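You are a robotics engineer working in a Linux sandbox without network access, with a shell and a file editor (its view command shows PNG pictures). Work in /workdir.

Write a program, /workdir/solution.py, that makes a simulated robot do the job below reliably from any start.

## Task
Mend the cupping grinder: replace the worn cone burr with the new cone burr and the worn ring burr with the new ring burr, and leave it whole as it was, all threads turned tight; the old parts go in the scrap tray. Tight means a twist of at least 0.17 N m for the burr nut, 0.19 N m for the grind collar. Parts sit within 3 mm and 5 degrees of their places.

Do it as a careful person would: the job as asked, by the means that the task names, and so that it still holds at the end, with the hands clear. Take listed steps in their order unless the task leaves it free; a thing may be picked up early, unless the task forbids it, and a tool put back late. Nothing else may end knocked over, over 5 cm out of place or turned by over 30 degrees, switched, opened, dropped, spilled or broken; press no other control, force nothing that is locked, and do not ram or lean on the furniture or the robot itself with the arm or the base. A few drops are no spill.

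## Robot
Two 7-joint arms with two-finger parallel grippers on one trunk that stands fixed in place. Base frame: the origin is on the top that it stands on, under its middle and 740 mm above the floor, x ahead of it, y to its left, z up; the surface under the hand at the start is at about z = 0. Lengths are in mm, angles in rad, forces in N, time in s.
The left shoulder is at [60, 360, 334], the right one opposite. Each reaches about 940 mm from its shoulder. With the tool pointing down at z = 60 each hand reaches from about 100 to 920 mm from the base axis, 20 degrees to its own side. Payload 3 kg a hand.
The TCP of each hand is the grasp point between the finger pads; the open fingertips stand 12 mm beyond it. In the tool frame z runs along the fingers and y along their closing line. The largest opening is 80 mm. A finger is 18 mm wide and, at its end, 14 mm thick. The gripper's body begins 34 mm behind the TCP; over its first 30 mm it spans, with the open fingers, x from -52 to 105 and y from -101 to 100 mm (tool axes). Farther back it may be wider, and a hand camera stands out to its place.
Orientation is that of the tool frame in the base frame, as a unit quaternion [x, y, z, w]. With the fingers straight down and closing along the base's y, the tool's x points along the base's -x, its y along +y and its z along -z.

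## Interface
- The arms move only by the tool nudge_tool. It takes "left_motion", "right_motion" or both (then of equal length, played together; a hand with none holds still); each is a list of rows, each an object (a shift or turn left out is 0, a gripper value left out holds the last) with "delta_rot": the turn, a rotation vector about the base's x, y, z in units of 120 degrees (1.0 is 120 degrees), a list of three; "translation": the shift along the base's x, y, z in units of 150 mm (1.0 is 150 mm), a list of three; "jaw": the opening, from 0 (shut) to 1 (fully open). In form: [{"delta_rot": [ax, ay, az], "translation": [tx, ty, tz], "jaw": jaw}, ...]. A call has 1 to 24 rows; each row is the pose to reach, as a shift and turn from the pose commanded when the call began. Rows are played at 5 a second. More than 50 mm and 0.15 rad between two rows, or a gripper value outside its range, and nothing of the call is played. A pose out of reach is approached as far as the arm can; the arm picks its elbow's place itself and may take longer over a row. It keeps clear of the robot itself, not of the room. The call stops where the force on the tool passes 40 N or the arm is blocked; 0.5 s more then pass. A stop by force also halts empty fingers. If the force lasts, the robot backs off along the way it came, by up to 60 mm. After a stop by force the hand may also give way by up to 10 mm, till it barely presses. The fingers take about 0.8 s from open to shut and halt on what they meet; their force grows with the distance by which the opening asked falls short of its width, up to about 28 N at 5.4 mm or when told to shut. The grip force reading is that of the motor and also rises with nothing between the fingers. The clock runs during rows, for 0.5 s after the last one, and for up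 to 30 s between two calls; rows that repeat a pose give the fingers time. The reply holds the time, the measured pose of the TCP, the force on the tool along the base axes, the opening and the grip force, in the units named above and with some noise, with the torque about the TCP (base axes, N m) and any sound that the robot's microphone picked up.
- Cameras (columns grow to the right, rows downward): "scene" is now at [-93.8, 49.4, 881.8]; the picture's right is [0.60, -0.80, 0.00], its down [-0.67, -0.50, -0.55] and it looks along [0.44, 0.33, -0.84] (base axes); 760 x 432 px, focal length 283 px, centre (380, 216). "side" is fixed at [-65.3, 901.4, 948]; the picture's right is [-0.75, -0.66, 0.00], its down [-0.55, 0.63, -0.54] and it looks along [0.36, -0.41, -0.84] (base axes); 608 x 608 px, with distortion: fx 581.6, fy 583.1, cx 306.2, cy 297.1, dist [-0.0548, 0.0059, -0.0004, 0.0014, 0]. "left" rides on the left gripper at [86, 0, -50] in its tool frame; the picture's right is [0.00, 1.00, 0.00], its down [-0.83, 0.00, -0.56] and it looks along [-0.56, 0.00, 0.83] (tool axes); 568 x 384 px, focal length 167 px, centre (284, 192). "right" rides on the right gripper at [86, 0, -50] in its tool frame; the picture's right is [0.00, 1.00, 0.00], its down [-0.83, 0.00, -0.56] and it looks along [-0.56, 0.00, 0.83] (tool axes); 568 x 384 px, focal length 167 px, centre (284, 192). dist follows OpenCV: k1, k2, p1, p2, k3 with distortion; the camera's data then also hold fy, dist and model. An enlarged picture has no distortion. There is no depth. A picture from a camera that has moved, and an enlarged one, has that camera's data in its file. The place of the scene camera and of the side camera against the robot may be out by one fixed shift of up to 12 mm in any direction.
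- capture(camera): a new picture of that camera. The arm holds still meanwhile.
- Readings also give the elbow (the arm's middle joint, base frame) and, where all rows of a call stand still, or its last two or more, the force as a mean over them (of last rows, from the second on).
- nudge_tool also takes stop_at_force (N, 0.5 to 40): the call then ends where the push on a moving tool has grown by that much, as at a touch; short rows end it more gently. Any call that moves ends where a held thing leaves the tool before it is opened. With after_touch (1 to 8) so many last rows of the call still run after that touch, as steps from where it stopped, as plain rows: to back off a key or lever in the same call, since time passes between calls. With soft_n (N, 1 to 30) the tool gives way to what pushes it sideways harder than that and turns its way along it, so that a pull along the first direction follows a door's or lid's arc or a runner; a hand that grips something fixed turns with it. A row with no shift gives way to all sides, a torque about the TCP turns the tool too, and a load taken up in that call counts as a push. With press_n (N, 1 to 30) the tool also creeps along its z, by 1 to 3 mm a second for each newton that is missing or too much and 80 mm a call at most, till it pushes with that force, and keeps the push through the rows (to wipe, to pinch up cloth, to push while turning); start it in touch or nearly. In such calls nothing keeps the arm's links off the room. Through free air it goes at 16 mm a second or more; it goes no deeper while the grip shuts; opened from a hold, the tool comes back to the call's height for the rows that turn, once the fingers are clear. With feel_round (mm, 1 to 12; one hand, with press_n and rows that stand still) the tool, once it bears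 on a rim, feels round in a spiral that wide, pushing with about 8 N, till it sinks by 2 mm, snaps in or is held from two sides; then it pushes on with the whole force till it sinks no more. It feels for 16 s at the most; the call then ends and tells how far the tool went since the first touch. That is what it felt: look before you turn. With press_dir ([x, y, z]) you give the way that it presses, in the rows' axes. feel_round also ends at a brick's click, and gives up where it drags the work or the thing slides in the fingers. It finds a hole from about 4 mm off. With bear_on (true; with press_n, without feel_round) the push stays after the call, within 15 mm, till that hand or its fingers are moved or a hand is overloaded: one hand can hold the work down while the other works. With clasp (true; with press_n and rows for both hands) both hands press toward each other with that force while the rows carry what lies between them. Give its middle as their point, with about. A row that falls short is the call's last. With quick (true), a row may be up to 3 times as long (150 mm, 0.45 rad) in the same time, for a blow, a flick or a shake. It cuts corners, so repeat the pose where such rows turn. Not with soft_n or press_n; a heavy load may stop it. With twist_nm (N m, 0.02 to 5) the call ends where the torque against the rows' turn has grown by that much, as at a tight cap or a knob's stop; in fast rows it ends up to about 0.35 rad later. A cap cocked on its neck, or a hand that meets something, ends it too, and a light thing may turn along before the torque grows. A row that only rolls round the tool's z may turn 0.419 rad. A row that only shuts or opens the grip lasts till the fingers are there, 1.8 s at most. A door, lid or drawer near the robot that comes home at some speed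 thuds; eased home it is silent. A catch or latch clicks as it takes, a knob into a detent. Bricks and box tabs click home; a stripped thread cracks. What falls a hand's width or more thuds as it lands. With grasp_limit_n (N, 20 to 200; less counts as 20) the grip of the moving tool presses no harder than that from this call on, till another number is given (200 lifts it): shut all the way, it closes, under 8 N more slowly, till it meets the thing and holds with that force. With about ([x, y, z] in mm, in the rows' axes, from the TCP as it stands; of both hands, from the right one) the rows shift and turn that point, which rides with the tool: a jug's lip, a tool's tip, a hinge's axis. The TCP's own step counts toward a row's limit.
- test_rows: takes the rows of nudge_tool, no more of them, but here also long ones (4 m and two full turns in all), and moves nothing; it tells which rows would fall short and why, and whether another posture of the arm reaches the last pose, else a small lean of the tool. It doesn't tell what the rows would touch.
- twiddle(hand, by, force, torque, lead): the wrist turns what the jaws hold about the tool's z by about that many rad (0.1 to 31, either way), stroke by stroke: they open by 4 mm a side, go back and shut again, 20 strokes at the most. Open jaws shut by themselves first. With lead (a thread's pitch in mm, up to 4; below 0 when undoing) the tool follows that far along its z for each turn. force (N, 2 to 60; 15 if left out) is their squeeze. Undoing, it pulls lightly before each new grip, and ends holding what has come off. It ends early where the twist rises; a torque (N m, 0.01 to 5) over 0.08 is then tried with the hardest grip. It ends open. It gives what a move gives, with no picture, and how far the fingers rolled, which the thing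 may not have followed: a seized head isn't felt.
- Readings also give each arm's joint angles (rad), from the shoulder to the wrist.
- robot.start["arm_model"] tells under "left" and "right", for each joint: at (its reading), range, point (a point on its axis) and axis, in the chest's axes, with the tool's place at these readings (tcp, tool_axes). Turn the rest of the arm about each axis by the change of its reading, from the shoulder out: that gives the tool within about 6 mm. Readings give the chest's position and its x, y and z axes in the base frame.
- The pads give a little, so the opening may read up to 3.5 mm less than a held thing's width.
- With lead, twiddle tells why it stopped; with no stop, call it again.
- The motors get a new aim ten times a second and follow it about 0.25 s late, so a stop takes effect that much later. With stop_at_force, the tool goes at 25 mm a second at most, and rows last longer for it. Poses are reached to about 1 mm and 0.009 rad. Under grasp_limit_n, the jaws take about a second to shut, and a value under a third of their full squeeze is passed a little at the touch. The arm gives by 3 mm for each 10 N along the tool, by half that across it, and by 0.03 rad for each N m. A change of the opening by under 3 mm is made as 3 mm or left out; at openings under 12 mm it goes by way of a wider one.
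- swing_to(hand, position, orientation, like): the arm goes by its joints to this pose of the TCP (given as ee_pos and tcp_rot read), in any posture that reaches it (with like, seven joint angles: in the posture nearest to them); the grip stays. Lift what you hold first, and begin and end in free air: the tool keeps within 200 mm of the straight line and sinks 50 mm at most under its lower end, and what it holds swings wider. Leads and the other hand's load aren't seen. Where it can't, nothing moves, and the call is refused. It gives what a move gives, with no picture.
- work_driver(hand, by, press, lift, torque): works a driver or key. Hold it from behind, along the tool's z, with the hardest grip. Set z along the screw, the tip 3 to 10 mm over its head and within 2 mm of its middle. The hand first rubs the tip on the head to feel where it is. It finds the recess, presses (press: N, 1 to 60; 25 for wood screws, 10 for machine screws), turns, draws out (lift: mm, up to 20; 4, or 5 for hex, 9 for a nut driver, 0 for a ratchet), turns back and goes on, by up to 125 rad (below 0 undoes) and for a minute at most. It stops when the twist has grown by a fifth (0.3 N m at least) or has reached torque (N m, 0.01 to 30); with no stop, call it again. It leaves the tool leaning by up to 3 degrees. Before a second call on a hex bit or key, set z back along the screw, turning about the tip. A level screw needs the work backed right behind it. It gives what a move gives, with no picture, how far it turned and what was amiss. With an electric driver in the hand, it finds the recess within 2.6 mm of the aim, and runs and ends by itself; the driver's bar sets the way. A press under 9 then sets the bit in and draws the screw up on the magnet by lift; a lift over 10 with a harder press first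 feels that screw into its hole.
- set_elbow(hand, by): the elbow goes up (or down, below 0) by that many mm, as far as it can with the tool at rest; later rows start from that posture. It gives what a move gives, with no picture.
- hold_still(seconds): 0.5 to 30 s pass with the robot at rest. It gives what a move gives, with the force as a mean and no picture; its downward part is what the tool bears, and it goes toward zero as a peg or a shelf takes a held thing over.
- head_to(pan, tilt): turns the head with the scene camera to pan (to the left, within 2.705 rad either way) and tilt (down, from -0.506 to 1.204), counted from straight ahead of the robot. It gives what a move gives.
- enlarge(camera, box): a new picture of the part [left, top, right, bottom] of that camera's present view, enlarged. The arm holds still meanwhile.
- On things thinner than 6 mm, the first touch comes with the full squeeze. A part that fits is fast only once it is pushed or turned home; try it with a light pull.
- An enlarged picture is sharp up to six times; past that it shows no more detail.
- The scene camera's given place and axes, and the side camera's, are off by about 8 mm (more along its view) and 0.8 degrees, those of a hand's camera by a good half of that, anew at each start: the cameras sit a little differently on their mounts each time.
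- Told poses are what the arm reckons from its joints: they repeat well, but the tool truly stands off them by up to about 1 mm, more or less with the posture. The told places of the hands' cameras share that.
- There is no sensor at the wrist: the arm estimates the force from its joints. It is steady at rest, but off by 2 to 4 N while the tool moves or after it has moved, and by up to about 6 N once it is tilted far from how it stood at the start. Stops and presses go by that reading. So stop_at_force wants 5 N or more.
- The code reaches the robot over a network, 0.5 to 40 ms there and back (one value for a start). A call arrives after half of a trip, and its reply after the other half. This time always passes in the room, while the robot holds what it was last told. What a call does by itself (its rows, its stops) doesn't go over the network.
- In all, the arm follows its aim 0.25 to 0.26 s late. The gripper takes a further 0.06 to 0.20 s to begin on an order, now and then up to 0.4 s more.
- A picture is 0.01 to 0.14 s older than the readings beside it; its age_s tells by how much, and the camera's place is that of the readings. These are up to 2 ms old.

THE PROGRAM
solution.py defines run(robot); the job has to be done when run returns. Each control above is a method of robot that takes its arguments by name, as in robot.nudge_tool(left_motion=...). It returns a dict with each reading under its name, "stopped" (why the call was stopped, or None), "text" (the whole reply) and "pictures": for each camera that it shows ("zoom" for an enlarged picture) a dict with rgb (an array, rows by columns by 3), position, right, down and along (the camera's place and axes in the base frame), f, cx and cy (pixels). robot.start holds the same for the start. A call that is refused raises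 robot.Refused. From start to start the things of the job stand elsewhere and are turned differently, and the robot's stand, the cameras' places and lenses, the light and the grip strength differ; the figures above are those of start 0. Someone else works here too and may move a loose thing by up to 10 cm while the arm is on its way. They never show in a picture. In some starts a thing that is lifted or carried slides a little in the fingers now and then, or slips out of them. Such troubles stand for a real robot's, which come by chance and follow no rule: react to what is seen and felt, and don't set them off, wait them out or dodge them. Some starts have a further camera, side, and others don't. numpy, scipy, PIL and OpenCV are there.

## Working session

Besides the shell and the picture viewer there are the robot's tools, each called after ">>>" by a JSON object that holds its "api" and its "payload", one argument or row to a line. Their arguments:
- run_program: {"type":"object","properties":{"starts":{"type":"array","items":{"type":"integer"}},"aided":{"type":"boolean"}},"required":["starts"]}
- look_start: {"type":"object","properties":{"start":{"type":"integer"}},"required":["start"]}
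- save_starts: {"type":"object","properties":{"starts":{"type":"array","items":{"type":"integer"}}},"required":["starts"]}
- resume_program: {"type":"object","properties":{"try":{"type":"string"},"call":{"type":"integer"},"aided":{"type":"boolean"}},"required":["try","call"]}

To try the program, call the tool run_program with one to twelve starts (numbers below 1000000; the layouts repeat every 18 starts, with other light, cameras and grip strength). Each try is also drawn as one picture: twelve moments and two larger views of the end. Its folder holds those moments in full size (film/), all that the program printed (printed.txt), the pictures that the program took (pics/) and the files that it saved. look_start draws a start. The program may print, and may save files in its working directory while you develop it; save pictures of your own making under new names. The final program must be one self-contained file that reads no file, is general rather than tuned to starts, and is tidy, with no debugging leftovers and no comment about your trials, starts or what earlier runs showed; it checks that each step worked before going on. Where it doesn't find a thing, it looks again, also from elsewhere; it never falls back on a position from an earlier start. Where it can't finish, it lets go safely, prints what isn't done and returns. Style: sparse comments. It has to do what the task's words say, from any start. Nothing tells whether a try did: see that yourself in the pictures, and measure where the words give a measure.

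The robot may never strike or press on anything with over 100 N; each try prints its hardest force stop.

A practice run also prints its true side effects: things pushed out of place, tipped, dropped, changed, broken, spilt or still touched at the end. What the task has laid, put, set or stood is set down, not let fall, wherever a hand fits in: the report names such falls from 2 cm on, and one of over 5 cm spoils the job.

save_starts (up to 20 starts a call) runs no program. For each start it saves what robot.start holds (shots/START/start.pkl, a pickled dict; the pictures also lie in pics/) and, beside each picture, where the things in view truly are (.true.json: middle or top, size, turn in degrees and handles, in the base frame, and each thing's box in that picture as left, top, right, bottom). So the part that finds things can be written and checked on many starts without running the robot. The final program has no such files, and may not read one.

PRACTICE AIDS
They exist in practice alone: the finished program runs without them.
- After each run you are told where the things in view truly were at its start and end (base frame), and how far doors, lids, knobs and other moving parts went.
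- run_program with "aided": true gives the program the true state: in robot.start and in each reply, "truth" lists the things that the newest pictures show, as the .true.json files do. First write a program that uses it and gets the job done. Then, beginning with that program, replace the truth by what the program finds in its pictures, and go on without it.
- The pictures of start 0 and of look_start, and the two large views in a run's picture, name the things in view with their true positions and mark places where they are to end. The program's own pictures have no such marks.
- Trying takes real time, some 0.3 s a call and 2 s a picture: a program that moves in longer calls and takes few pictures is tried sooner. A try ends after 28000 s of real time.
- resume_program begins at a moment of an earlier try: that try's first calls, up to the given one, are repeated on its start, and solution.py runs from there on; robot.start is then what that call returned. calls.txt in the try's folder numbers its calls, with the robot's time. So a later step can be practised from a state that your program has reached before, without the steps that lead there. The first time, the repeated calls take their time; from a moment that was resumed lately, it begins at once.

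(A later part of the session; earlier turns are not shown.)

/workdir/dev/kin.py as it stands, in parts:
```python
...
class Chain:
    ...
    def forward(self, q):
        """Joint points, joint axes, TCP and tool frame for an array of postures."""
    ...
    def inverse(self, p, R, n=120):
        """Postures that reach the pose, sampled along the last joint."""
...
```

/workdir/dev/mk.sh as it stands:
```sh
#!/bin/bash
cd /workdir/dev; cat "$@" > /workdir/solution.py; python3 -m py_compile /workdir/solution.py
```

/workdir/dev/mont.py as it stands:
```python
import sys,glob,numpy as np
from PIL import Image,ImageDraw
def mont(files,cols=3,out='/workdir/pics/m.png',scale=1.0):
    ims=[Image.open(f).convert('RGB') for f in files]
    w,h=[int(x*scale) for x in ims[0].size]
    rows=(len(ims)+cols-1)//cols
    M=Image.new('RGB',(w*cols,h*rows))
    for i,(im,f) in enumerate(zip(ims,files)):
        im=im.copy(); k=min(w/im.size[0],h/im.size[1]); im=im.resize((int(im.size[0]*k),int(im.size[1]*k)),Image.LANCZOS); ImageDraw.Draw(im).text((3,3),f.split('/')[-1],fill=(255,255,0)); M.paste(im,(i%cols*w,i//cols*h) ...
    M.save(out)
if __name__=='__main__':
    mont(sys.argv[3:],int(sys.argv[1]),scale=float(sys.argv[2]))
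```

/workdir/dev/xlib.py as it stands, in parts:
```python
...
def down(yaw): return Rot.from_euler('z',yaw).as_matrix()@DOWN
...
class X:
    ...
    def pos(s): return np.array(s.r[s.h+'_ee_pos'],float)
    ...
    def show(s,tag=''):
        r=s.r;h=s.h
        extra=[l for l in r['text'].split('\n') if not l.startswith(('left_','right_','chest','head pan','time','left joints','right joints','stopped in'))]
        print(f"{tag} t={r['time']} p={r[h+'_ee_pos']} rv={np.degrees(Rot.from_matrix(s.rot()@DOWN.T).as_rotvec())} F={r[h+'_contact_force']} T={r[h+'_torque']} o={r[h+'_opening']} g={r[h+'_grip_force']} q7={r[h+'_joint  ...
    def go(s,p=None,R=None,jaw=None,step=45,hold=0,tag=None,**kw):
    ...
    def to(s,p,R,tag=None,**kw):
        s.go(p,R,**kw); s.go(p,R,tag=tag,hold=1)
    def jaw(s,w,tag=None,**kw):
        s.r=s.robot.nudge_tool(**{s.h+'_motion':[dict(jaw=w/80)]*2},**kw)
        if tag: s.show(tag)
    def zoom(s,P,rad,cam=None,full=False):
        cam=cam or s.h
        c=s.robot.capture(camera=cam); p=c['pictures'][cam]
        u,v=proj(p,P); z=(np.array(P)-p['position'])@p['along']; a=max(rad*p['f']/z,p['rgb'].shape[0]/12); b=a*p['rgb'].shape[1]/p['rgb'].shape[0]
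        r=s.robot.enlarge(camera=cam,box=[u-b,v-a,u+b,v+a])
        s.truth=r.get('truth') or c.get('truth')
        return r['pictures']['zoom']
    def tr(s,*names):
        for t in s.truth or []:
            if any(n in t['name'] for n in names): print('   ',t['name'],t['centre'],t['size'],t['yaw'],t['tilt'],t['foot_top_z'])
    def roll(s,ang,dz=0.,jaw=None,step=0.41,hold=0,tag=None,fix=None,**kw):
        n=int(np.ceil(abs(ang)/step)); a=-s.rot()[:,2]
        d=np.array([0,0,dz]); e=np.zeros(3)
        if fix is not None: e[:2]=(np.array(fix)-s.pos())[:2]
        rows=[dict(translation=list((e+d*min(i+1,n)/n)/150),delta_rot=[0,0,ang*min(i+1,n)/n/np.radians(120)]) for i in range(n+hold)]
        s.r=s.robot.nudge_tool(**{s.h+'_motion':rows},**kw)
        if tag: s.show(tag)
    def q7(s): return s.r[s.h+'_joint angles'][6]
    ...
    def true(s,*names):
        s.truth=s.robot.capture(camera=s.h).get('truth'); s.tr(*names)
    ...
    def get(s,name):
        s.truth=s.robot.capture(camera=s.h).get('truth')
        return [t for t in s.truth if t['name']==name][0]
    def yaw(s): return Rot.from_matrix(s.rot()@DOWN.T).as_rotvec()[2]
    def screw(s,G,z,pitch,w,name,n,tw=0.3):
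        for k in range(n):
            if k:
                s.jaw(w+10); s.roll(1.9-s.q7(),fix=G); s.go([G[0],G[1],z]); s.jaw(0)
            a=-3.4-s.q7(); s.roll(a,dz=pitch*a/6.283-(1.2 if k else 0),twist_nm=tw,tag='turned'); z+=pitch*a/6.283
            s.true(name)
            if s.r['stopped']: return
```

```bash
cd /workdir; cat > dev/pp.sh <<'EOF'
#!/bin/bash
d=$(ls -d /workdir/runs/* | tail -1); echo $d; tail -1 $d/calls.txt
sed 's/stop= \[\]//; s/\.0\b//g; s/stopped in row/row/; s/(left hand): //' $d/printed.txt | tr -s ' ' | cut -c1-${1:-190}
EOF
chmod +x dev/pp.sh; dev/pp.sh | head -24; python3 dev/mont.py 3 0.9 $(ls $(ls -d runs/* | tail -1)/pics/*zoom.png | tail -8)
```

```text
/workdir/runs/008_start7
294 318.8 s capture
set t=253.7 p=[399.7, 220.7, 12.8] rv=[-0.11 0.34 9.06] F=[0.1, -1.9, -1.7] T=[-0.04, 0.3, 0.18] o=21.8 g=28.1 q7=1.56 stop=row 4 the force on the tool changed by as much []
at cone t=261.8 p=[356.1, 100.1, 153.8] rv=[ 0. -0.23 0.11] F=[-1.3, -1.4, -0.4] T=[-0.09, 0.04, 0.15] o=28 g=0.1 q7=1.337 
grip t=262.9 p=[356.2, 100.1, 153.6] rv=[0. 0.34 0.11] F=[-1, -1.4, -0.6] T=[-0.11, 0.08, 0.23] o=16.8 g=28 q7=1.328 
set t=269.5 p=[219, -179.5, 38.4] rv=[0.11 0.23 0.11] F=[-1.4, -1.4, 0.8] T=[-0.09, 0.09, 0.16] o=16.8 g=28.8 q7=0.846 stop=row 2 the force on the tool changed by as much ['stops so far: 1, 
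at new t=283.6 p=[352.6, 357.3, 24.9] rv=[ 0.23 -0.23 0.23] F=[-1, -0.3, -1.3] T=[-0.21, 0.18, 0.24] o=28 g=0.1 q7=1.051 stop= ['stops so far: 1, the hardest at 40 N']
grip t=284.7 p=[352.6, 357.4, 24.9] rv=[ 0.23 -0.23 0.23] F=[-1.1, 0.1, -0.9] T=[-0.19, 0.17, 0.26] o=17.1 g=28.1 q7=1.051 stop= ['stops so far: 1, the hardest at 40 N']
 new cone burr [357, 100, 186] [28, 28, 22] -110 1 [175, 198]
over t=291.6 p=[356.2, 99.5, 187.6] rv=[0.34 0.34 0.11] F=[-1.4, 0.2, -0.1] T=[-0.26, 0.17, 0.14] o=17.1 g=27.9 q7=0.127 stop= ['stops so far: 1, the hardest at 40 N']
in t=294.4 p=[355.7, 99.7, 153.7] rv=[0.23 0.23 0.11] F=[0.1, 0.8, -0.4] T=[-0.23, 0.05, 0.08] o=17.1 g=27.9 q7=0.108 stop=row 10 the force on the tool changed by as muc ['stops so far: 1, t
 new cone burr [356, 100, 140] [28, 28, 22] -110 0 [129, 151]
at nut t=300.8 p=[405.6, 222.5, 69] rv=[-0.23 0. 0.57] F=[0.6, -1.1, -0.6] T=[-0.04, 0.33, 0.33] o=34.2 g=0 q7=-0.29 stop=row 2 the force on the tool passed its limit a ['stops so far: 4, th
grip t=302.1 p=[405.6, 222.5, 69] rv=[-0.23 0. 0.57] F=[0.4, -1.2, -0.7] T=[-0.03, 0.34, 0.33] o=0 g=20.5 q7=-0.29 stop= ['stops so far: 4, the hardest at 40 N']
over t=307.8 p=[355.9, 100.2, 180.4] rv=[ 0.53 0. 102.66] F=[0.4, -2.6, -0.7] T=[0.12, 0.43, 0.28] o=0 g=20.8 q7=1.723 stop= ['stops so far: 4, the hardest at 40 N']
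 burr nut [401, 221, 7] [22, 22, 14] -79 0 [0, 14]
in t=309.4 p=[355.5, 99.8, 173.8] rv=[ 0.53 0. 102.66] F=[0.6, -2.3, -0.4] T=[0.2, 0.47, 0.13] o=0 g=20.7 q7=1.719 stop=row 5 the force on the tool changed by as much ['stops so far: 4, the 
 burr nut [401, 221, 7] [22, 22, 14] -79 0 [0, 14]
turned t=311.6 p=[355.6, 100.1, 174] rv=[ -0.12 -0.24 -54.26] F=[0.4, 0.3, -3.4] T=[-0.32, 0.14, 0.05] o=0 g=0 q7=-0.745 stop=row 9 the force on the tool passed its limit a ['stops so far: 5
 burr nut [401, 221, 7] [22, 22, 14] -79 0 [0, 14]
step t=312.5 p=[356, 100.1, 173.7] rv=[ 0. -0.36 -55.54] F=[-0.4, 0, -2.6] T=[-0.31, 0.13, 0.09] o=0 g=0 q7=-0.766 stop= ['stops so far: 5, the hardest at 40 N']
step t=313.4 p=[356.1, 100, 173.8] rv=[ 0. -0.36 -57.23] F=[-0.6, 0.1, -2.4] T=[-0.3, 0.11, 0.1] o=0 g=0.1 q7=-0.792 stop= ['stops so far: 5, the hardest at 40 N']
step t=314.3 p=[356.1, 100, 173.8] rv=[ 0. -0.36 -58.98] F=[-0.7, -0.1, -2.9] T=[-0.21, 0.11, 0.07] o=0 g=0 q7=-0.819 stop= ['stops so far: 5, the hardest at 40 N']
step t=315.2 p=[356.1, 100, 173.8] rv=[ -0.12 -0.36 -60.67] F=[-0.2, 0.2, -1.8] T=[-0.23, 0.11, 0.06] o=0 g=0.1 q7=-0.843 stop= ['stops so far: 5, the hardest at 40 N']
```

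View /workdir/pics/m.png

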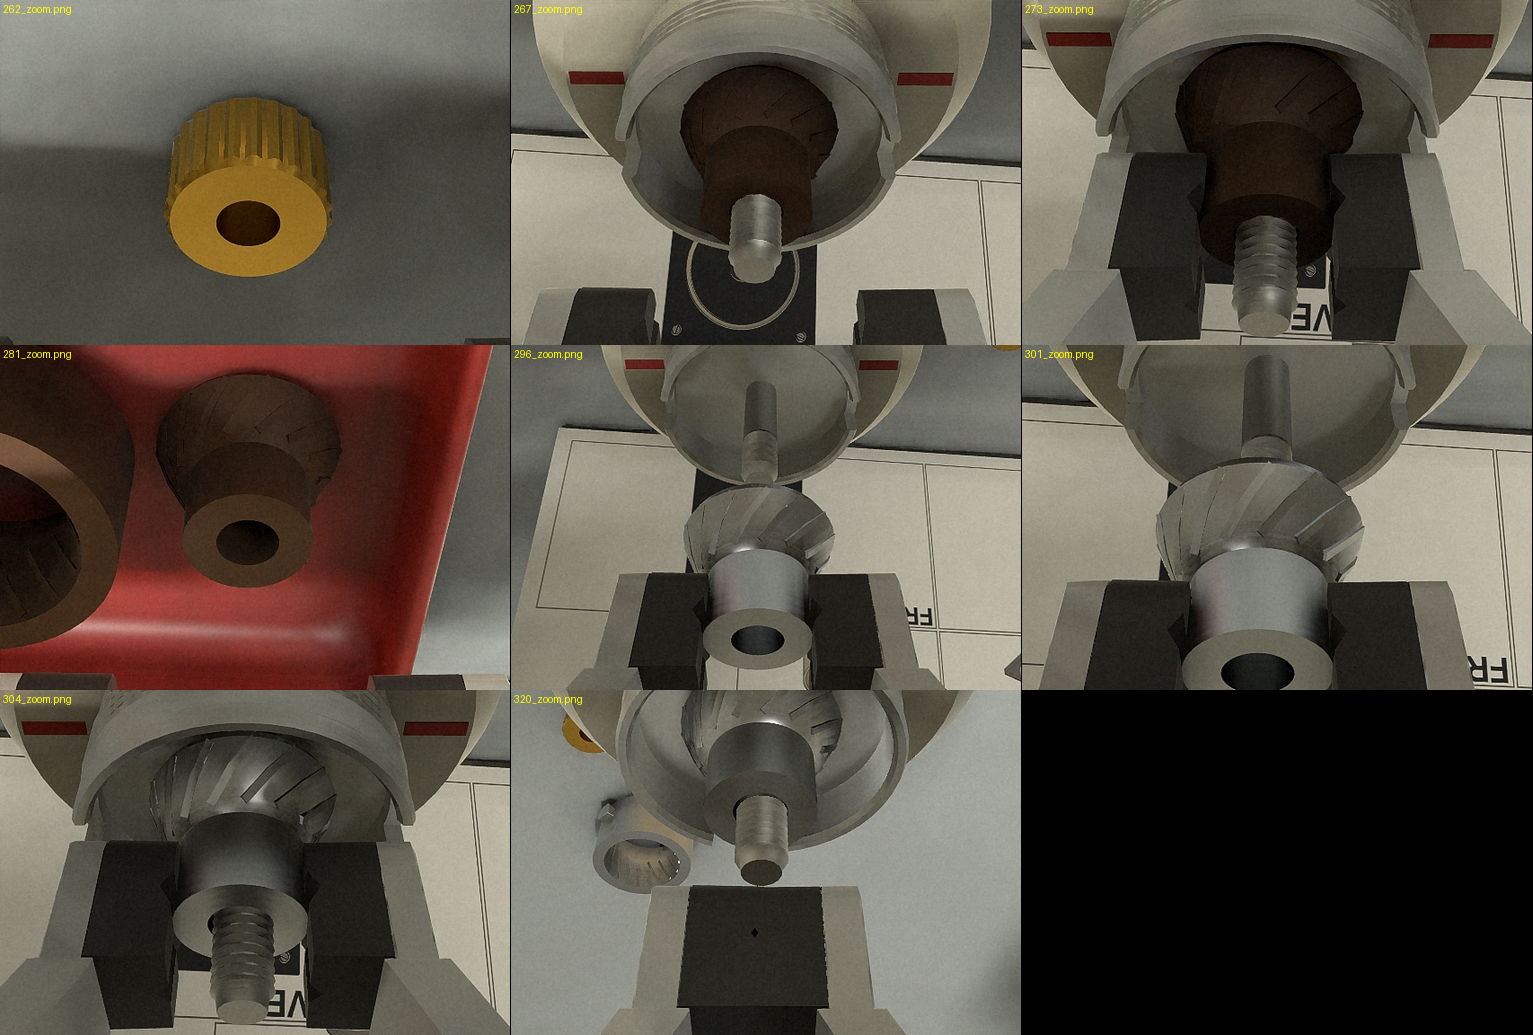

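```bash
cd /workdir/dev; cat > e5.py <<'EOF'
import time
def run(robot):
    x=X(robot); G=np.array([356,100,0.])
    def put(p,zt,w=50,up=200):
        x.go([x.pos()[0],x.pos()[1],up],step=10); x.go([p[0],p[1],up]);  x.go([p[0],p[1],zt+6])
        x.go([p[0],p[1],zt-8],step=4,stop_at_force=6)
        x.jaw(w); x.go([p[0],p[1],up])
    put([440,370],13.5)
    x.go(G+[0,0,200],down(0),jaw=28); x.to(G+[0,0,154],down(0),step=10); x.jaw(0)
    put([219,-175],29,w=26)
    x.go([330,-20,200]); x.go([380,200,220]); x.go([353,357,200]); x.to([353,357,25],down(0)); x.jaw(0)
    x.go([353,357,200]); x.go(G+[0,0,200],down(0))
    x.to(G+[0,0,188],down(0))
    x.go(G+[0,0,150],step=4,stop_at_force=6)
    x.jaw(34); x.go(G+[0,0,200]); x.go([440,370,200]); x.go([440,370,50]); c=x.get('burr nut')['centre']
    x.to([c[0],c[1],14],down(0)); x.jaw(0); x.go([c[0],c[1],200]); x.go(G+[0,0,200]); x.roll(1.9-x.q7())
    x.to(G+[0,0,180],down(x.yaw()),tag='over'); x.zoom(G+[0,0,165],25); x.tr('burr nut')
    x.go(G+[0,0,165],step=2,stop_at_force=6,tag='in'); x.true('burr nut')
    x.screw(G,x.pos()[2]-0.5,1.25,22,'burr nut',9)
    for i in range(6):
        x.roll(-0.03,hold=1,tag='step')
    x.true('burr nut')
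    x.jaw(60); x.show('open'); x.go(G+[0,0,200]); x.roll(-x.yaw()); x.go([371,287,200]); x.go([371,287,60],down(np.radians(-32+90)))
    x.to([371,287,24],down(np.radians(-32+90))); x.jaw(0,tag='ring'); x.go([371,287,200]); x.go(G+[0,0,200],down(0)); x.zoom(G+[0,0,190],40); x.tr('new ring')
EOF
./mk.sh xlib.py e5.py
```

```text
(no output)
```

>>> {"api": "resume_program", "payload": {
  "try": "runs/007_start7",
  "call": 218,
  "aided": true
}}

```text
start 7: the program ran to its end; ended at 357 s after 78 calls; force stops 1, the hardest at 40 N; side effects: burr ring is still touched; picture: runs/009_start7/film.png
truly, at the start (base frame, mm): new cone burr middle [353.0, 357.0, 11.0], turned -109.0 degrees; new ring burr middle [371.0, 287.0, 11.0], turned 148.0 degrees; bean hopper middle [356.0, 100.0, 196.0], turned -90.0 degrees; hopper lid middle [356.0, 100.0, 245.0], turned -90.0 degrees; grind collar middle [356.0, 100.0, 144.0], turned -90.0 degrees; scrap tray top [219.0, -216.0, 4.0], turned -93.0 degrees; grinder leaflet middle [582.0, 185.0, 133.0], turned -95.0 degrees
truly, at the end (base frame, mm): new cone burr middle [356.0, 100.0, 140.0], turned -110.0 degrees; new ring burr middle [356.0, 99.0, 188.0], turned 90.0 degrees; bean hopper middle [421.0, -83.0, 42.0], turned -89.0 degrees; hopper lid middle [199.0, 0.0, 14.0], turned -91.0 degrees; burr nut middle [356.0, 100.0, 164.0], turned -21.0 degrees; grind collar middle [313.0, -120.0, 21.0], turned 89.0 degrees; worn cone burr middle [220.0, -175.0, 15.0], turned -90.0 degrees; worn ring burr middle [219.0, -220.0, 15.0], turned -180.0 degrees; scrap tray top [219.0, -216.0, 4.0], turned -93.0 degrees; grinder leaflet middle [582.0, 185.0, 133.0], turned -95.0 degrees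; scrap tray middle [219.0, -216.0, 11.0], turned -93.0 degrees
as much ['stops so far: 1, the hardest at 40 N']
    burr nut [356.0, 100.0, 167.0] [22.0, 22.0, 14.0] -18.0 0 [160.0, 174.0]
turned t=319.2 p=[354.8, 100.5, 173.0] rv=[  0.14   0.28 120.92] F=[-4.3, -1.4, -3.9] T=[-0.22, 0.05, 0.15] o=22.1 g=28.0 q7=-3.154 stop= ['stops so far: 1, the hardest at 40 N']
    burr nut [356.0, 100.0, 165.0] [22.0, 22.0, 14.0] 43.0 0 [158.0, 172.0]
turned t=328.9 p=[355.1, 100.3, 171.9] rv=[  0.     0.42 120.67] F=[-4.1, 0.7, 3.5] T=[-0.13, 0.31, 0.09] o=21.8 g=27.8 q7=-3.17 stop= ['stops so far: 1, the hardest at 40 N']
    burr nut [356.0, 100.0, 164.0] [22.0, 22.0, 14.0] 118.0 0 [157.0, 171.0]
turned t=337.8 p=[355.4, 99.5, 171.4] rv=[  0.49  -0.12 -76.6 ] F=[-2.5, -2.3, 0.6] T=[0.15, 0.33, 0.13] o=21.8 g=27.9 q7=-0.489 stop=stopped in row 8 (left hand): the torque grew by the amount asked; the ['stops so far: 1, the hardest at 40 N']
    burr nut [356.0, 100.0, 164.0] [22.0, 22.0, 14.0] -11.0 0 [157.0, 171.0]
step t=338.7 p=[355.3, 99.5, 171.4] rv=[  0.5   -0.12 -78.8 ] F=[-1.9, -1.8, -0.5] T=[0.08, 0.38, 0.13] o=21.8 g=28.4 q7=-0.525 stop= ['stops so far: 1, the hardest at 40 N']
step t=339.6 p=[355.3, 99.5, 171.4] rv=[  0.5   -0.12 -80.67] F=[-1.5, -1.9, 0.0] T=[0.11, 0.35, 0.12] o=21.8 g=28.2 q7=-0.557 stop= ['stops so far: 1, the hardest at 40 N']
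step t=340.5 p=[355.3, 99.5, 171.4] rv=[  0.5   -0.13 -82.46] F=[-0.4, -2.4, -0.5] T=[0.14, 0.43, 0.1] o=21.8 g=27.9 q7=-0.588 stop= ['stops so far: 1, the hardest at 40 N']
step t=341.4 p=[355.3, 99.5, 171.4] rv=[  0.5   -0.13 -84.  ] F=[-0.1, -2.2, -0.9] T=[0.14, 0.45, 0.15] o=21.8 g=27.6 q7=-0.614 stop= ['stops so far: 1, the hardest at 40 N']
step t=342.3 p=[355.2, 99.5, 171.4] rv=[  0.5   -0.13 -85.79] F=[0.6, -2.1, -1.0] T=[0.21, 0.49, 0.14] o=21.8 g=27.8 q7=-0.644 stop= ['stops so far: 1, the hardest at 40 N']
step t=343.2 p=[355.2, 99.5, 171.4] rv=[  0.51  -0.13 -87.24] F=[0.2, -1.9, -1.4] T=[0.2, 0.45, 0.11] o=21.8 g=27.7 q7=-0.67 stop= ['stops so far: 1, the hardest at 40 N']
    burr nut [356.0, 100.0, 164.0] [22.0, 22.0, 14.0] -21.0 0 [157.0, 171.0]
open t=344.5 p=[355.2, 99.5, 171.3] rv=[  0.51  -0.13 -87.24] F=[0.3, -2.0, -1.5] T=[0.19, 0.45, 0.12] o=59.9 g=0.1 q7=-0.67 stop= ['stops so far: 1, the hardest at 40 N']
ring t=353.1 p=[371.0, 286.9, 24.0] rv=[ 0.24  0.   57.9 ] F=[-1.3, -2.3, 0.0] T=[0.04, 0.35, 0.16] o=43.1 g=28.3 q7=0.663 stop= ['stops so far: 1, the hardest at 40 N']
    new ring burr [356.0, 99.0, 188.0] [50.0, 43.0, 22.0] 90.0 0 [176.0, 199.0]
```

```bash
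cd /workdir; dev/pp.sh | head -22
```

```text
/workdir/runs/009_start7
296 356.9 s enlarge
over t=313.5 p=[356.2, 99.2, 179.7] rv=[ 0.36 0.36 60. ] F=[-1.2, 0.8, -1.9] T=[-0.24, 0.1, 0.22] o=22.1 g=28.2 q7=1.826 stop= ['stops so far: 1, the hardest at 40 N']
 burr nut [356, 98, 173] [22, 22, 14] -19 1 [165, 180]
in t=314.9 p=[355.5, 100.1, 174.6] rv=[ 0.36 0.36 60. ] F=[-0.6, 3.1, -1.3] T=[-0.16, 0.16, 0.07] o=22.1 g=28.1 q7=1.824 stop=row 5 the force on the tool changed by as much ['stops so far: 1
 burr nut [356, 100, 167] [22, 22, 14] -18 0 [160, 174]
turned t=319.2 p=[354.8, 100.5, 173] rv=[ 0.14 0.28 120.92] F=[-4.3, -1.4, -3.9] T=[-0.22, 0.05, 0.15] o=22.1 g=28 q7=-3.154 stop= ['stops so far: 1, the hardest at 40 N']
 burr nut [356, 100, 165] [22, 22, 14] 43 0 [158, 172]
turned t=328.9 p=[355.1, 100.3, 171.9] rv=[ 0. 0.42 120.67] F=[-4.1, 0.7, 3.5] T=[-0.13, 0.31, 0.09] o=21.8 g=27.8 q7=-3.17 stop= ['stops so far: 1, the hardest at 40 N']
 burr nut [356, 100, 164] [22, 22, 14] 118 0 [157, 171]
turned t=337.8 p=[355.4, 99.5, 171.4] rv=[ 0.49 -0.12 -76.6 ] F=[-2.5, -2.3, 0.6] T=[0.15, 0.33, 0.13] o=21.8 g=27.9 q7=-0.489 stop=row 8 the torque grew by the amount asked; the ['stops so 
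 burr nut [356, 100, 164] [22, 22, 14] -11 0 [157, 171]
step t=338.7 p=[355.3, 99.5, 171.4] rv=[ 0.5 -0.12 -78.8 ] F=[-1.9, -1.8, -0.5] T=[0.08, 0.38, 0.13] o=21.8 g=28.4 q7=-0.525 stop= ['stops so far: 1, the hardest at 40 N']
step t=339.6 p=[355.3, 99.5, 171.4] rv=[ 0.5 -0.12 -80.67] F=[-1.5, -1.9, 0] T=[0.11, 0.35, 0.12] o=21.8 g=28.2 q7=-0.557 stop= ['stops so far: 1, the hardest at 40 N']
step t=340.5 p=[355.3, 99.5, 171.4] rv=[ 0.5 -0.13 -82.46] F=[-0.4, -2.4, -0.5] T=[0.14, 0.43, 0.1] o=21.8 g=27.9 q7=-0.588 stop= ['stops so far: 1, the hardest at 40 N']
step t=341.4 p=[355.3, 99.5, 171.4] rv=[ 0.5 -0.13 -84. ] F=[-0.1, -2.2, -0.9] T=[0.14, 0.45, 0.15] o=21.8 g=27.6 q7=-0.614 stop= ['stops so far: 1, the hardest at 40 N']
step t=342.3 p=[355.2, 99.5, 171.4] rv=[ 0.5 -0.13 -85.79] F=[0.6, -2.1, -1] T=[0.21, 0.49, 0.14] o=21.8 g=27.8 q7=-0.644 stop= ['stops so far: 1, the hardest at 40 N']
step t=343.2 p=[355.2, 99.5, 171.4] rv=[ 0.51 -0.13 -87.24] F=[0.2, -1.9, -1.4] T=[0.2, 0.45, 0.11] o=21.8 g=27.7 q7=-0.67 stop= ['stops so far: 1, the hardest at 40 N']
 burr nut [356, 100, 164] [22, 22, 14] -21 0 [157, 171]
open t=344.5 p=[355.2, 99.5, 171.3] rv=[ 0.51 -0.13 -87.24] F=[0.3, -2, -1.5] T=[0.19, 0.45, 0.12] o=59.9 g=0.1 q7=-0.67 stop= ['stops so far: 1, the hardest at 40 N']
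ring t=353.1 p=[371, 286.9, 24] rv=[ 0.24 0. 57.9 ] F=[-1.3, -2.3, 0] T=[0.04, 0.35, 0.16] o=43.1 g=28.3 q7=0.663 stop= ['stops so far: 1, the hardest at 40 N']
 new ring burr [356, 99, 188] [50, 43, 22] 90 0 [176, 199]
```

```bash
cd /workdir/dev; grep -n "343\.\|344\." ../runs/009_start7/calls.txt; python3 - <<'EOF'
s=open('xlib.py').read()
s=s.replace("'left joints','right joints','stopped in'","'left joints','right joints','stopped in','stops so far'")
s+='''
    def seat(s,G,name,zseat,pitch,w):
        z=s.pos()[2]; first=True
        for k in range(9):
            if not first or s.q7()<0:
                s.jaw(w+10); s.roll(1.9-s.q7(),fix=G); s.go([G[0],G[1],z]); s.jaw(0)
            first=False
            while s.q7()>-2.8:
                t=s.get(name); left=t['centre'][2]-zseat
                a=max(-3.3-s.q7(),-(left-0.5)/pitch*6.283) if left>0.6 else -0.4
                y0=t['yaw']; 
                if left>0.6: s.roll(a,dz=pitch*a/6.283-0.3)
                else: s.roll(a,step=0.1,dz=pitch*a/6.283,twist_nm=0.5)
                t=s.get(name); r=s.r
                turned=(t['yaw']-y0-np.degrees(a)+180)%360-180
                print(f"a={a:.2f} lag={turned:.0f} yaw={t['yaw']} z={t['centre'][2]} tcp={s.pos()[2]} F={r['left_contact_force']} T={r['left_torque']} {(r['stopped'] or '')[:60]}",[l for l in r['text'].split('\\n') if 'heard' in l])
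                z=s.pos()[2]
                if left<0.6 and (r['stopped'] or turned>15): break
            else: continue
            break
        for i in range(5):
            s.roll(-0.06,hold=1); t=s.get(name); print('step',round(np.degrees(s.yaw()),1),t['yaw'],s.r['left_torque'],s.r['left_opening'],[l for l in s.r['text'].split('\\n') if 'heard' in l])
'''
open('xlib.py','w').write(s)
EOF
cat > e6.py <<'EOF'
def run(robot):
    x=X(robot); G=np.array([356,100,0.])
    x.seat(G,'burr nut',158,1.25,22)
    x.jaw(60); x.show('open'); x.go(G+[0,0,200]); x.roll(-x.yaw()+1e-3); x.go([371,287,200]); x.go([371,287,60],down(np.radians(58)))
    x.to([371,287,24],down(np.radians(58))); x.jaw(0); x.go([371,287,200]); x.go(G+[0,0,200],down(0)); x.zoom(G+[0,0,190],40); x.tr('new ring')
    x.to(G+[0,0,195],down(np.pi/2)); x.zoom(G+[0,0,165],40); x.tr('new ring');x.to(G+[0,0,170],down(np.pi/2),step=8); x.zoom(G+[0,0,150],30)
    x.go(G+[0,0,148],step=4,stop_at_force=6,tag='ring in'); x.zoom(G+[0,0,145],30); x.tr('new ring')
    x.jaw(75); x.go(G+[0,0,230]); x.go([313,-120,230],down(0)); x.to([313,-120,34],down(0)); x.jaw(0); x.go([313,-120,230]); x.go(G+[0,0,230]); x.roll(1.9-x.q7())
    x.to(G+[0,0,205],down(x.yaw())); x.zoom(G+[0,0,180],45); x.tr('collar')
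    x.go(G+[0,0,155],step=4,stop_at_force=6,tag='collar in'); x.true('collar')
    x.seat(G,'grind collar',143.5,2,58)
    x.jaw(80); x.go(G+[0,0,270]); x.roll(-x.yaw()+1e-3); x.go([421,-40.5,270],jaw=30); x.to([421,-40.5,77],down(0)); x.jaw(0); x.go([421,-40.5,270]); x.to(G+[0,42.5,255],down(0)); x.true('bean')
    x.go(G+[0,42.5,225],step=4,stop_at_force=6,tag='hopper in'); x.jaw(30); x.true('bean')
    x.go(G+[0,42.5,290]); x.go([199,0,290],jaw=50); x.go([199,0,60],down(0)); x.to([199,0,25],down(0)); x.jaw(0,tag='lid'); x.go([199,0,290]); x.to(G+[0,0,272],down(0)); x.true('lid')
    x.go(G+[0,0,250],step=4,stop_at_force=6,tag='lid in'); x.jaw(60); x.go(G+[0,0,330]); x.true('lid','bean','collar')
EOF
./mk.sh xlib.py e6.py
```

```text
283:283 343.2 s nudge_tool
284:284 343.2 s capture
285:285 344.5 s nudge_tool
```

>>> {"api": "resume_program", "payload": {
  "try": "runs/009_start7",
  "call": 284,
  "aided": true
}}

```text
start 7: the program ran to its end; ended at 480 s after 146 calls; force stops 2, the hardest at 44 N; side effects: none; picture: runs/010_start7/film.png
truly, at the start (base frame, mm): new cone burr middle [353.0, 357.0, 11.0], turned -109.0 degrees; new ring burr middle [371.0, 287.0, 11.0], turned 148.0 degrees; bean hopper middle [356.0, 100.0, 196.0], turned -90.0 degrees; hopper lid middle [356.0, 100.0, 245.0], turned -90.0 degrees; grind collar middle [356.0, 100.0, 144.0], turned -90.0 degrees; scrap tray top [219.0, -216.0, 4.0], turned -93.0 degrees; grinder leaflet middle [582.0, 185.0, 133.0], turned -95.0 degrees
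truly, at the end (base frame, mm): new cone burr middle [356.0, 100.0, 140.0], turned -110.0 degrees; new ring burr middle [371.0, 287.0, 11.0], turned 148.0 degrees; bean hopper middle [422.0, -80.0, 42.0], turned -89.0 degrees; hopper lid middle [199.0, 0.0, 14.0], turned -91.0 degrees; burr nut middle [356.0, 100.0, 158.0], turned 117.0 degrees; grind collar middle [313.0, -120.0, 21.0], turned 89.0 degrees; worn cone burr middle [220.0, -175.0, 15.0], turned -90.0 degrees; worn ring burr middle [219.0, -220.0, 15.0], turned -180.0 degrees; scrap tray top [219.0, -216.0, 4.0], turned -93.0 degrees; grinder leaflet middle [582.0, 185.0, 133.0], turned -95.0 degrees
121.0 z=158.0 tcp=166.2 F=[-0.2, -3.6, -1.4] T=[0.03, 0.26, 0.48]  []
step 177.1 119.0 [0.16, 0.25, 0.57] 21.8 []
step 173.9 118.0 [0.31, 0.1, 0.5] 21.8 []
step 170.0 117.0 [0.18, 0.16, 0.56] 22.1 []
step 166.6 117.0 [0.26, 0.12, 0.43] 22.1 []
step 163.3 117.0 [0.16, 0.19, 0.42] 22.1 []
open t=410.7 p=[356.2, 99.7, 166.1] rv=[ -0.33   0.16 162.75] F=[0.1, -3.0, -1.3] T=[0.23, 0.21, 0.27] o=60.2 g=0.1 q7=-2.543 stop= []
    new ring burr [371.0, 287.0, 11.0] [50.0, 43.0, 22.0] 148.0 0 [0.0, 22.0]
    new ring burr [371.0, 287.0, 11.0] [50.0, 43.0, 22.0] 148.0 0 [0.0, 22.0]
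ring in t=426.5 p=[355.9, 99.8, 177.4] rv=[-0.13 -0.13 90.16] F=[-0.3, 0.0, 2.2] T=[0.14, 0.26, 0.1] o=0.0 g=0.1 q7=-3.093 stop=stopped in row 2 (left hand): the force on the tool changed by as much []
    new ring burr [371.0, 287.0, 11.0] [50.0, 43.0, 22.0] 148.0 0 [0.0, 22.0]
    grind collar [313.0, -120.0, 21.0] [58.0, 58.0, 41.0] 89.0 0 [0.0, 41.0]
collar in t=444.0 p=[356.2, 100.0, 177.1] rv=[0.23 0.   4.47] F=[-1.6, -2.0, 3.3] T=[0.11, -0.01, 0.07] o=0.0 g=21.0 q7=1.508 stop=stopped in row 9 (left hand): the force on the tool changed by as much []
    grind collar [313.0, -120.0, 21.0] [58.0, 58.0, 41.0] 89.0 0 [0.0, 41.0]
a=-0.40 lag=23 yaw=89.0 z=21.0 tcp=177.1 F=[1.0, -2.2, 0.5] T=[0.09, 0.44, 0.22]  []
step -21.8 89.0 [0.15, 0.4, 0.24] 0.0 []
step -25.4 89.0 [0.11, 0.49, 0.24] 0.0 []
step -29.0 89.0 [0.13, 0.37, 0.17] 0.0 []
step -32.2 89.0 [0.14, 0.35, 0.16] 0.0 []
step -35.9 89.0 [0.14, 0.16, 0.21] 0.0 []
    bean hopper [422.0, -83.0, 159.0] [88.0, 88.0, 84.0] -88.0 0 [116.0, 201.0]
hopper in t=463.8 p=[420.7, -39.4, 192.8] rv=[ 0.   -0.23 -0.23] F=[1.2, -2.7, -2.3] T=[0.18, 0.12, 0.2] o=2.5 g=27.7 q7=1.443 stop= ['left hand out of reach, approached as far as the arm can: row 1 (row 1: the arm would meet the other arm; short by 4.0 mm and 0.0 rad)']
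    bean hopper [422.0, -80.0, 42.0] [88.0, 88.0, 84.0] -89.0 0 [0.0, 84.0]
lid t=471.4 p=[204.7, 0.8, 59.5] rv=[ 0.    0.8  -0.34] F=[1.8, 0.3, -0.6] T=[-0.14, 0.44, 0.11] o=0.0 g=20.9 q7=2.072 stop= []
    hopper lid [199.0, 0.0, 14.0] [92.0, 92.0, 28.0] -91.0 0 [0.0, 28.0]
lid in t=477.2 p=[355.4, 99.9, 249.6] rv=[ 0.23 -0.11 -0.23] F=[0.6, 0.9, -0.4] T=[-0.23, 0.27, 0.01] o=0.0 g=20.4 q7=1.433 stop= []
    bean hopper [422.0, -80.0, 42.0] [88.0, 88.0, 84.0] -89.0 0 [0.0, 84.0]
    hopper lid [199.0, 0.0, 14.0] [92.0, 92.0, 28.0] -91.0 0 [0.0, 28.0]
    grind collar [313.0, -120.0, 21.0] [58.0, 58.0, 41.0] 89.0 0 [0.0, 41.0]
```

```bash
cd /workdir; dev/pp.sh | head -32;  python3 dev/mont.py 3 0.9 $(ls $(ls -d runs/* | tail -1)/pics/*zoom.png | tail -5)
```

```text
/workdir/runs/010_start7
430 479.6 s capture
a=-5.10 lag=-2 yaw=45 z=163 tcp=170.3 F=[-4, 0.2, -1.4] T=[0.09, 0.35, 0.11] []
a=-5.00 lag=2 yaw=120 z=162 tcp=169.6 F=[-4.6, 2.1, 0.4] T=[-0.05, 0.24, 0.16] []
a=-5.01 lag=-1 yaw=-168 z=161 tcp=168.5 F=[-5.6, -1, 0] T=[0.12, 0.22, 0.04] []
a=-5.01 lag=0 yaw=-95 z=160 tcp=167.4 F=[-4.1, -1.1, -0.1] T=[0.13, 0.41, 0.1] []
a=-5.03 lag=0 yaw=-23 z=159 tcp=166.5 F=[-7.8, -0.4, 0.6] T=[-0.08, 0.39, 0.04] []
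a=-2.51 lag=-1 yaw=-168 z=158 tcp=166.6 F=[-3.8, -4.1, -1.2] T=[0.38, 0.38, -0.06] []
a=-0.40 lag=-0 yaw=169 z=158 tcp=166.3 F=[-2.8, -1.1, -3] T=[0.01, 0.43, -0.01] []
a=-0.40 lag=-0 yaw=146 z=158 tcp=166.2 F=[-3.7, -1, -1.2] T=[0.07, 0.26, 0] []
a=-0.40 lag=2 yaw=125 z=158 tcp=166.1 F=[-5.7, 0.4, 1.4] T=[-0.11, 0.12, 0.29] []
a=-0.40 lag=19 yaw=121 z=158 tcp=166.2 F=[-0.2, -3.6, -1.4] T=[0.03, 0.26, 0.48] []
step 177.1 119 [0.16, 0.25, 0.57] 21.8 []
step 173.9 118 [0.31, 0.1, 0.5] 21.8 []
step 170 117 [0.18, 0.16, 0.56] 22.1 []
step 166.6 117 [0.26, 0.12, 0.43] 22.1 []
step 163.3 117 [0.16, 0.19, 0.42] 22.1 []
open t=410.7 p=[356.2, 99.7, 166.1] rv=[ -0.33 0.16 162.75] F=[0.1, -3, -1.3] T=[0.23, 0.21, 0.27] o=60.2 g=0.1 q7=-2.543 
 new ring burr [371, 287, 11] [50, 43, 22] 148 0 [0, 22]
 new ring burr [371, 287, 11] [50, 43, 22] 148 0 [0, 22]
ring in t=426.5 p=[355.9, 99.8, 177.4] rv=[-0.13 -0.13 90.16] F=[-0.3, 0, 2.2] T=[0.14, 0.26, 0.1] o=0 g=0.1 q7=-3.093 stop=row 2 the force on the tool changed by as much []
 new ring burr [371, 287, 11] [50, 43, 22] 148 0 [0, 22]
 grind collar [313, -120, 21] [58, 58, 41] 89 0 [0, 41]
collar in t=444 p=[356.2, 100, 177.1] rv=[0.23 0. 4.47] F=[-1.6, -2, 3.3] T=[0.11, -0.01, 0.07] o=0 g=21 q7=1.508 stop=row 9 the force on the tool changed by as much []
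 grind collar [313, -120, 21] [58, 58, 41] 89 0 [0, 41]
a=-0.40 lag=23 yaw=89 z=21 tcp=177.1 F=[1, -2.2, 0.5] T=[0.09, 0.44, 0.22] []
step -21.8 89 [0.15, 0.4, 0.24] 0 []
step -25.4 89 [0.11, 0.49, 0.24] 0 []
step -29 89 [0.13, 0.37, 0.17] 0 []
step -32.2 89 [0.14, 0.35, 0.16] 0 []
step -35.9 89 [0.14, 0.16, 0.21] 0 []
 bean hopper [422, -83, 159] [88, 88, 84] -88 0 [116, 201]
```

View /workdir/pics/m.png

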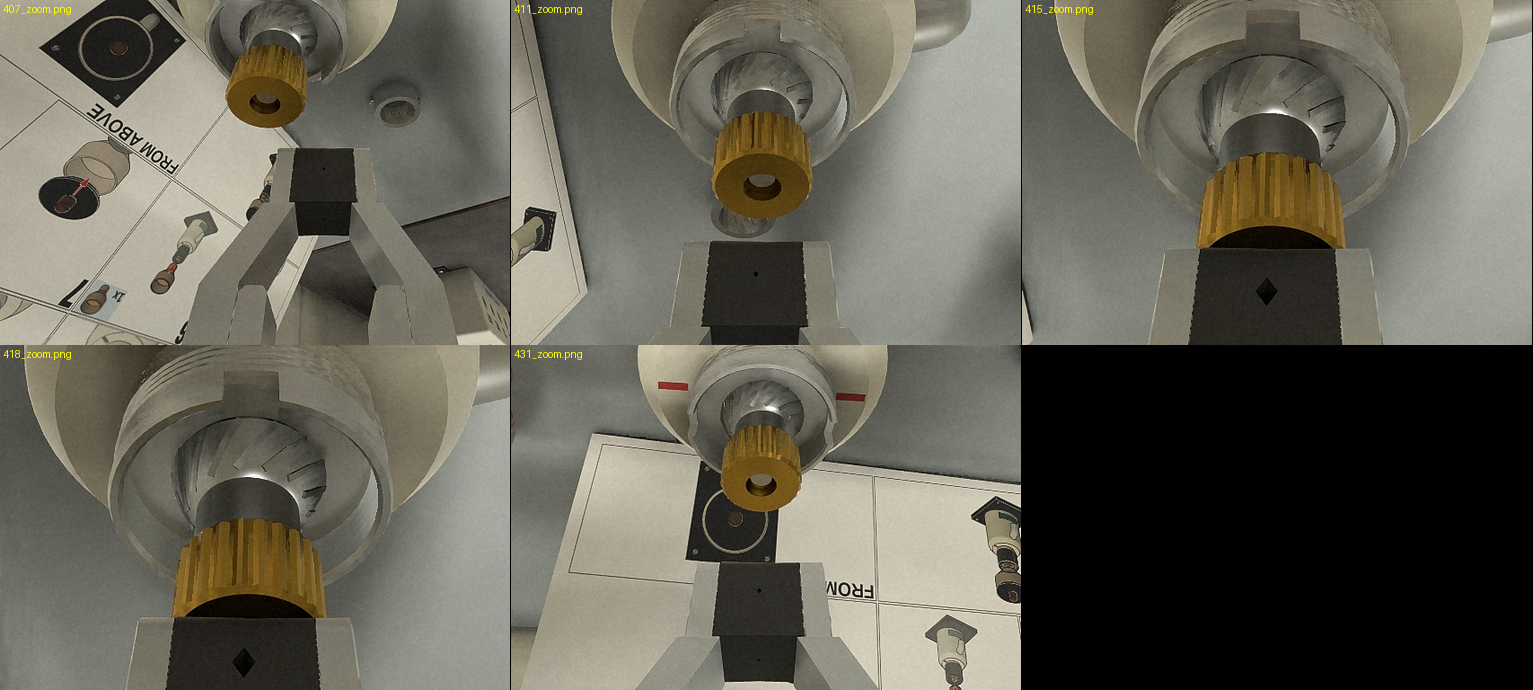

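```bash
cd /workdir/dev; cat > e7.py <<'EOF'
import time
def run(robot):
    t0=time.time(); s=robot.start
    ch={h:Chain(s['arm_model'][h],np.array(s['chest position'])) for h in('left','right')}
    G=np.array([t for t in s['truth'] if t['name']=='grind collar'][0]['centre'])*[1,1,0]
    def swing(x,q):
        _,_,p,R=ch[x.h].forward(q); t=x.r['time']; q0=np.array(x.r[x.h+'_joint angles'])
        try: x.r=robot.swing_to(hand=x.h,position=list(p[0]),orientation=list(Rot.from_matrix(R[0]).as_quat()),like=list(q))
        except robot.Refused as e: print('refused',e); return
        print('dq',q-q0,'dt %.1f'%(x.r['time']-t),'err',np.array(x.r[x.h+'_joint angles'])-q,x.pos()-p[0],x.r['stopped'])
    def best(h,p,R):
        c=ch[h]; q=c.inverse(np.array(p,float),R); return q[np.argmin(abs(q[:,4])+abs(q[:,2]))]
    r=X(robot,'right'); swing(r,best('right',[200,-600,470],down(-1.0)))
    x=X(robot); q=best('left',[G[0]-20,G[1]-150,400],down(0)); swing(x,q)
    x.zoom(x.pos()+[0,0,100],170,cam='side')
    q[6]=1.7; swing(x,q); x.zoom(x.pos()+[0,0,100],170,cam='side')
    q[6]=-3.2; swing(x,q); x.zoom(x.pos()+[0,0,100],170,cam='side')
    swing(x,best('left',[230,G[1]-50,450],down(0)))
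    robot.capture(camera='left')
    swing(x,best('left',[260,560,470],down(0.8)))
    robot.capture(camera='left')
    print(robot.head_to(pan=0.3,tilt=1.1).keys()); robot.capture(camera='scene')
    print(robot.test_rows(left_motion=[dict(translation=[0,0,-3.])]))
    print('real',t0%1000,time.time()%1000)
EOF
./mk.sh kin.py xlib.py e7.py
```

```text
(no output)
```

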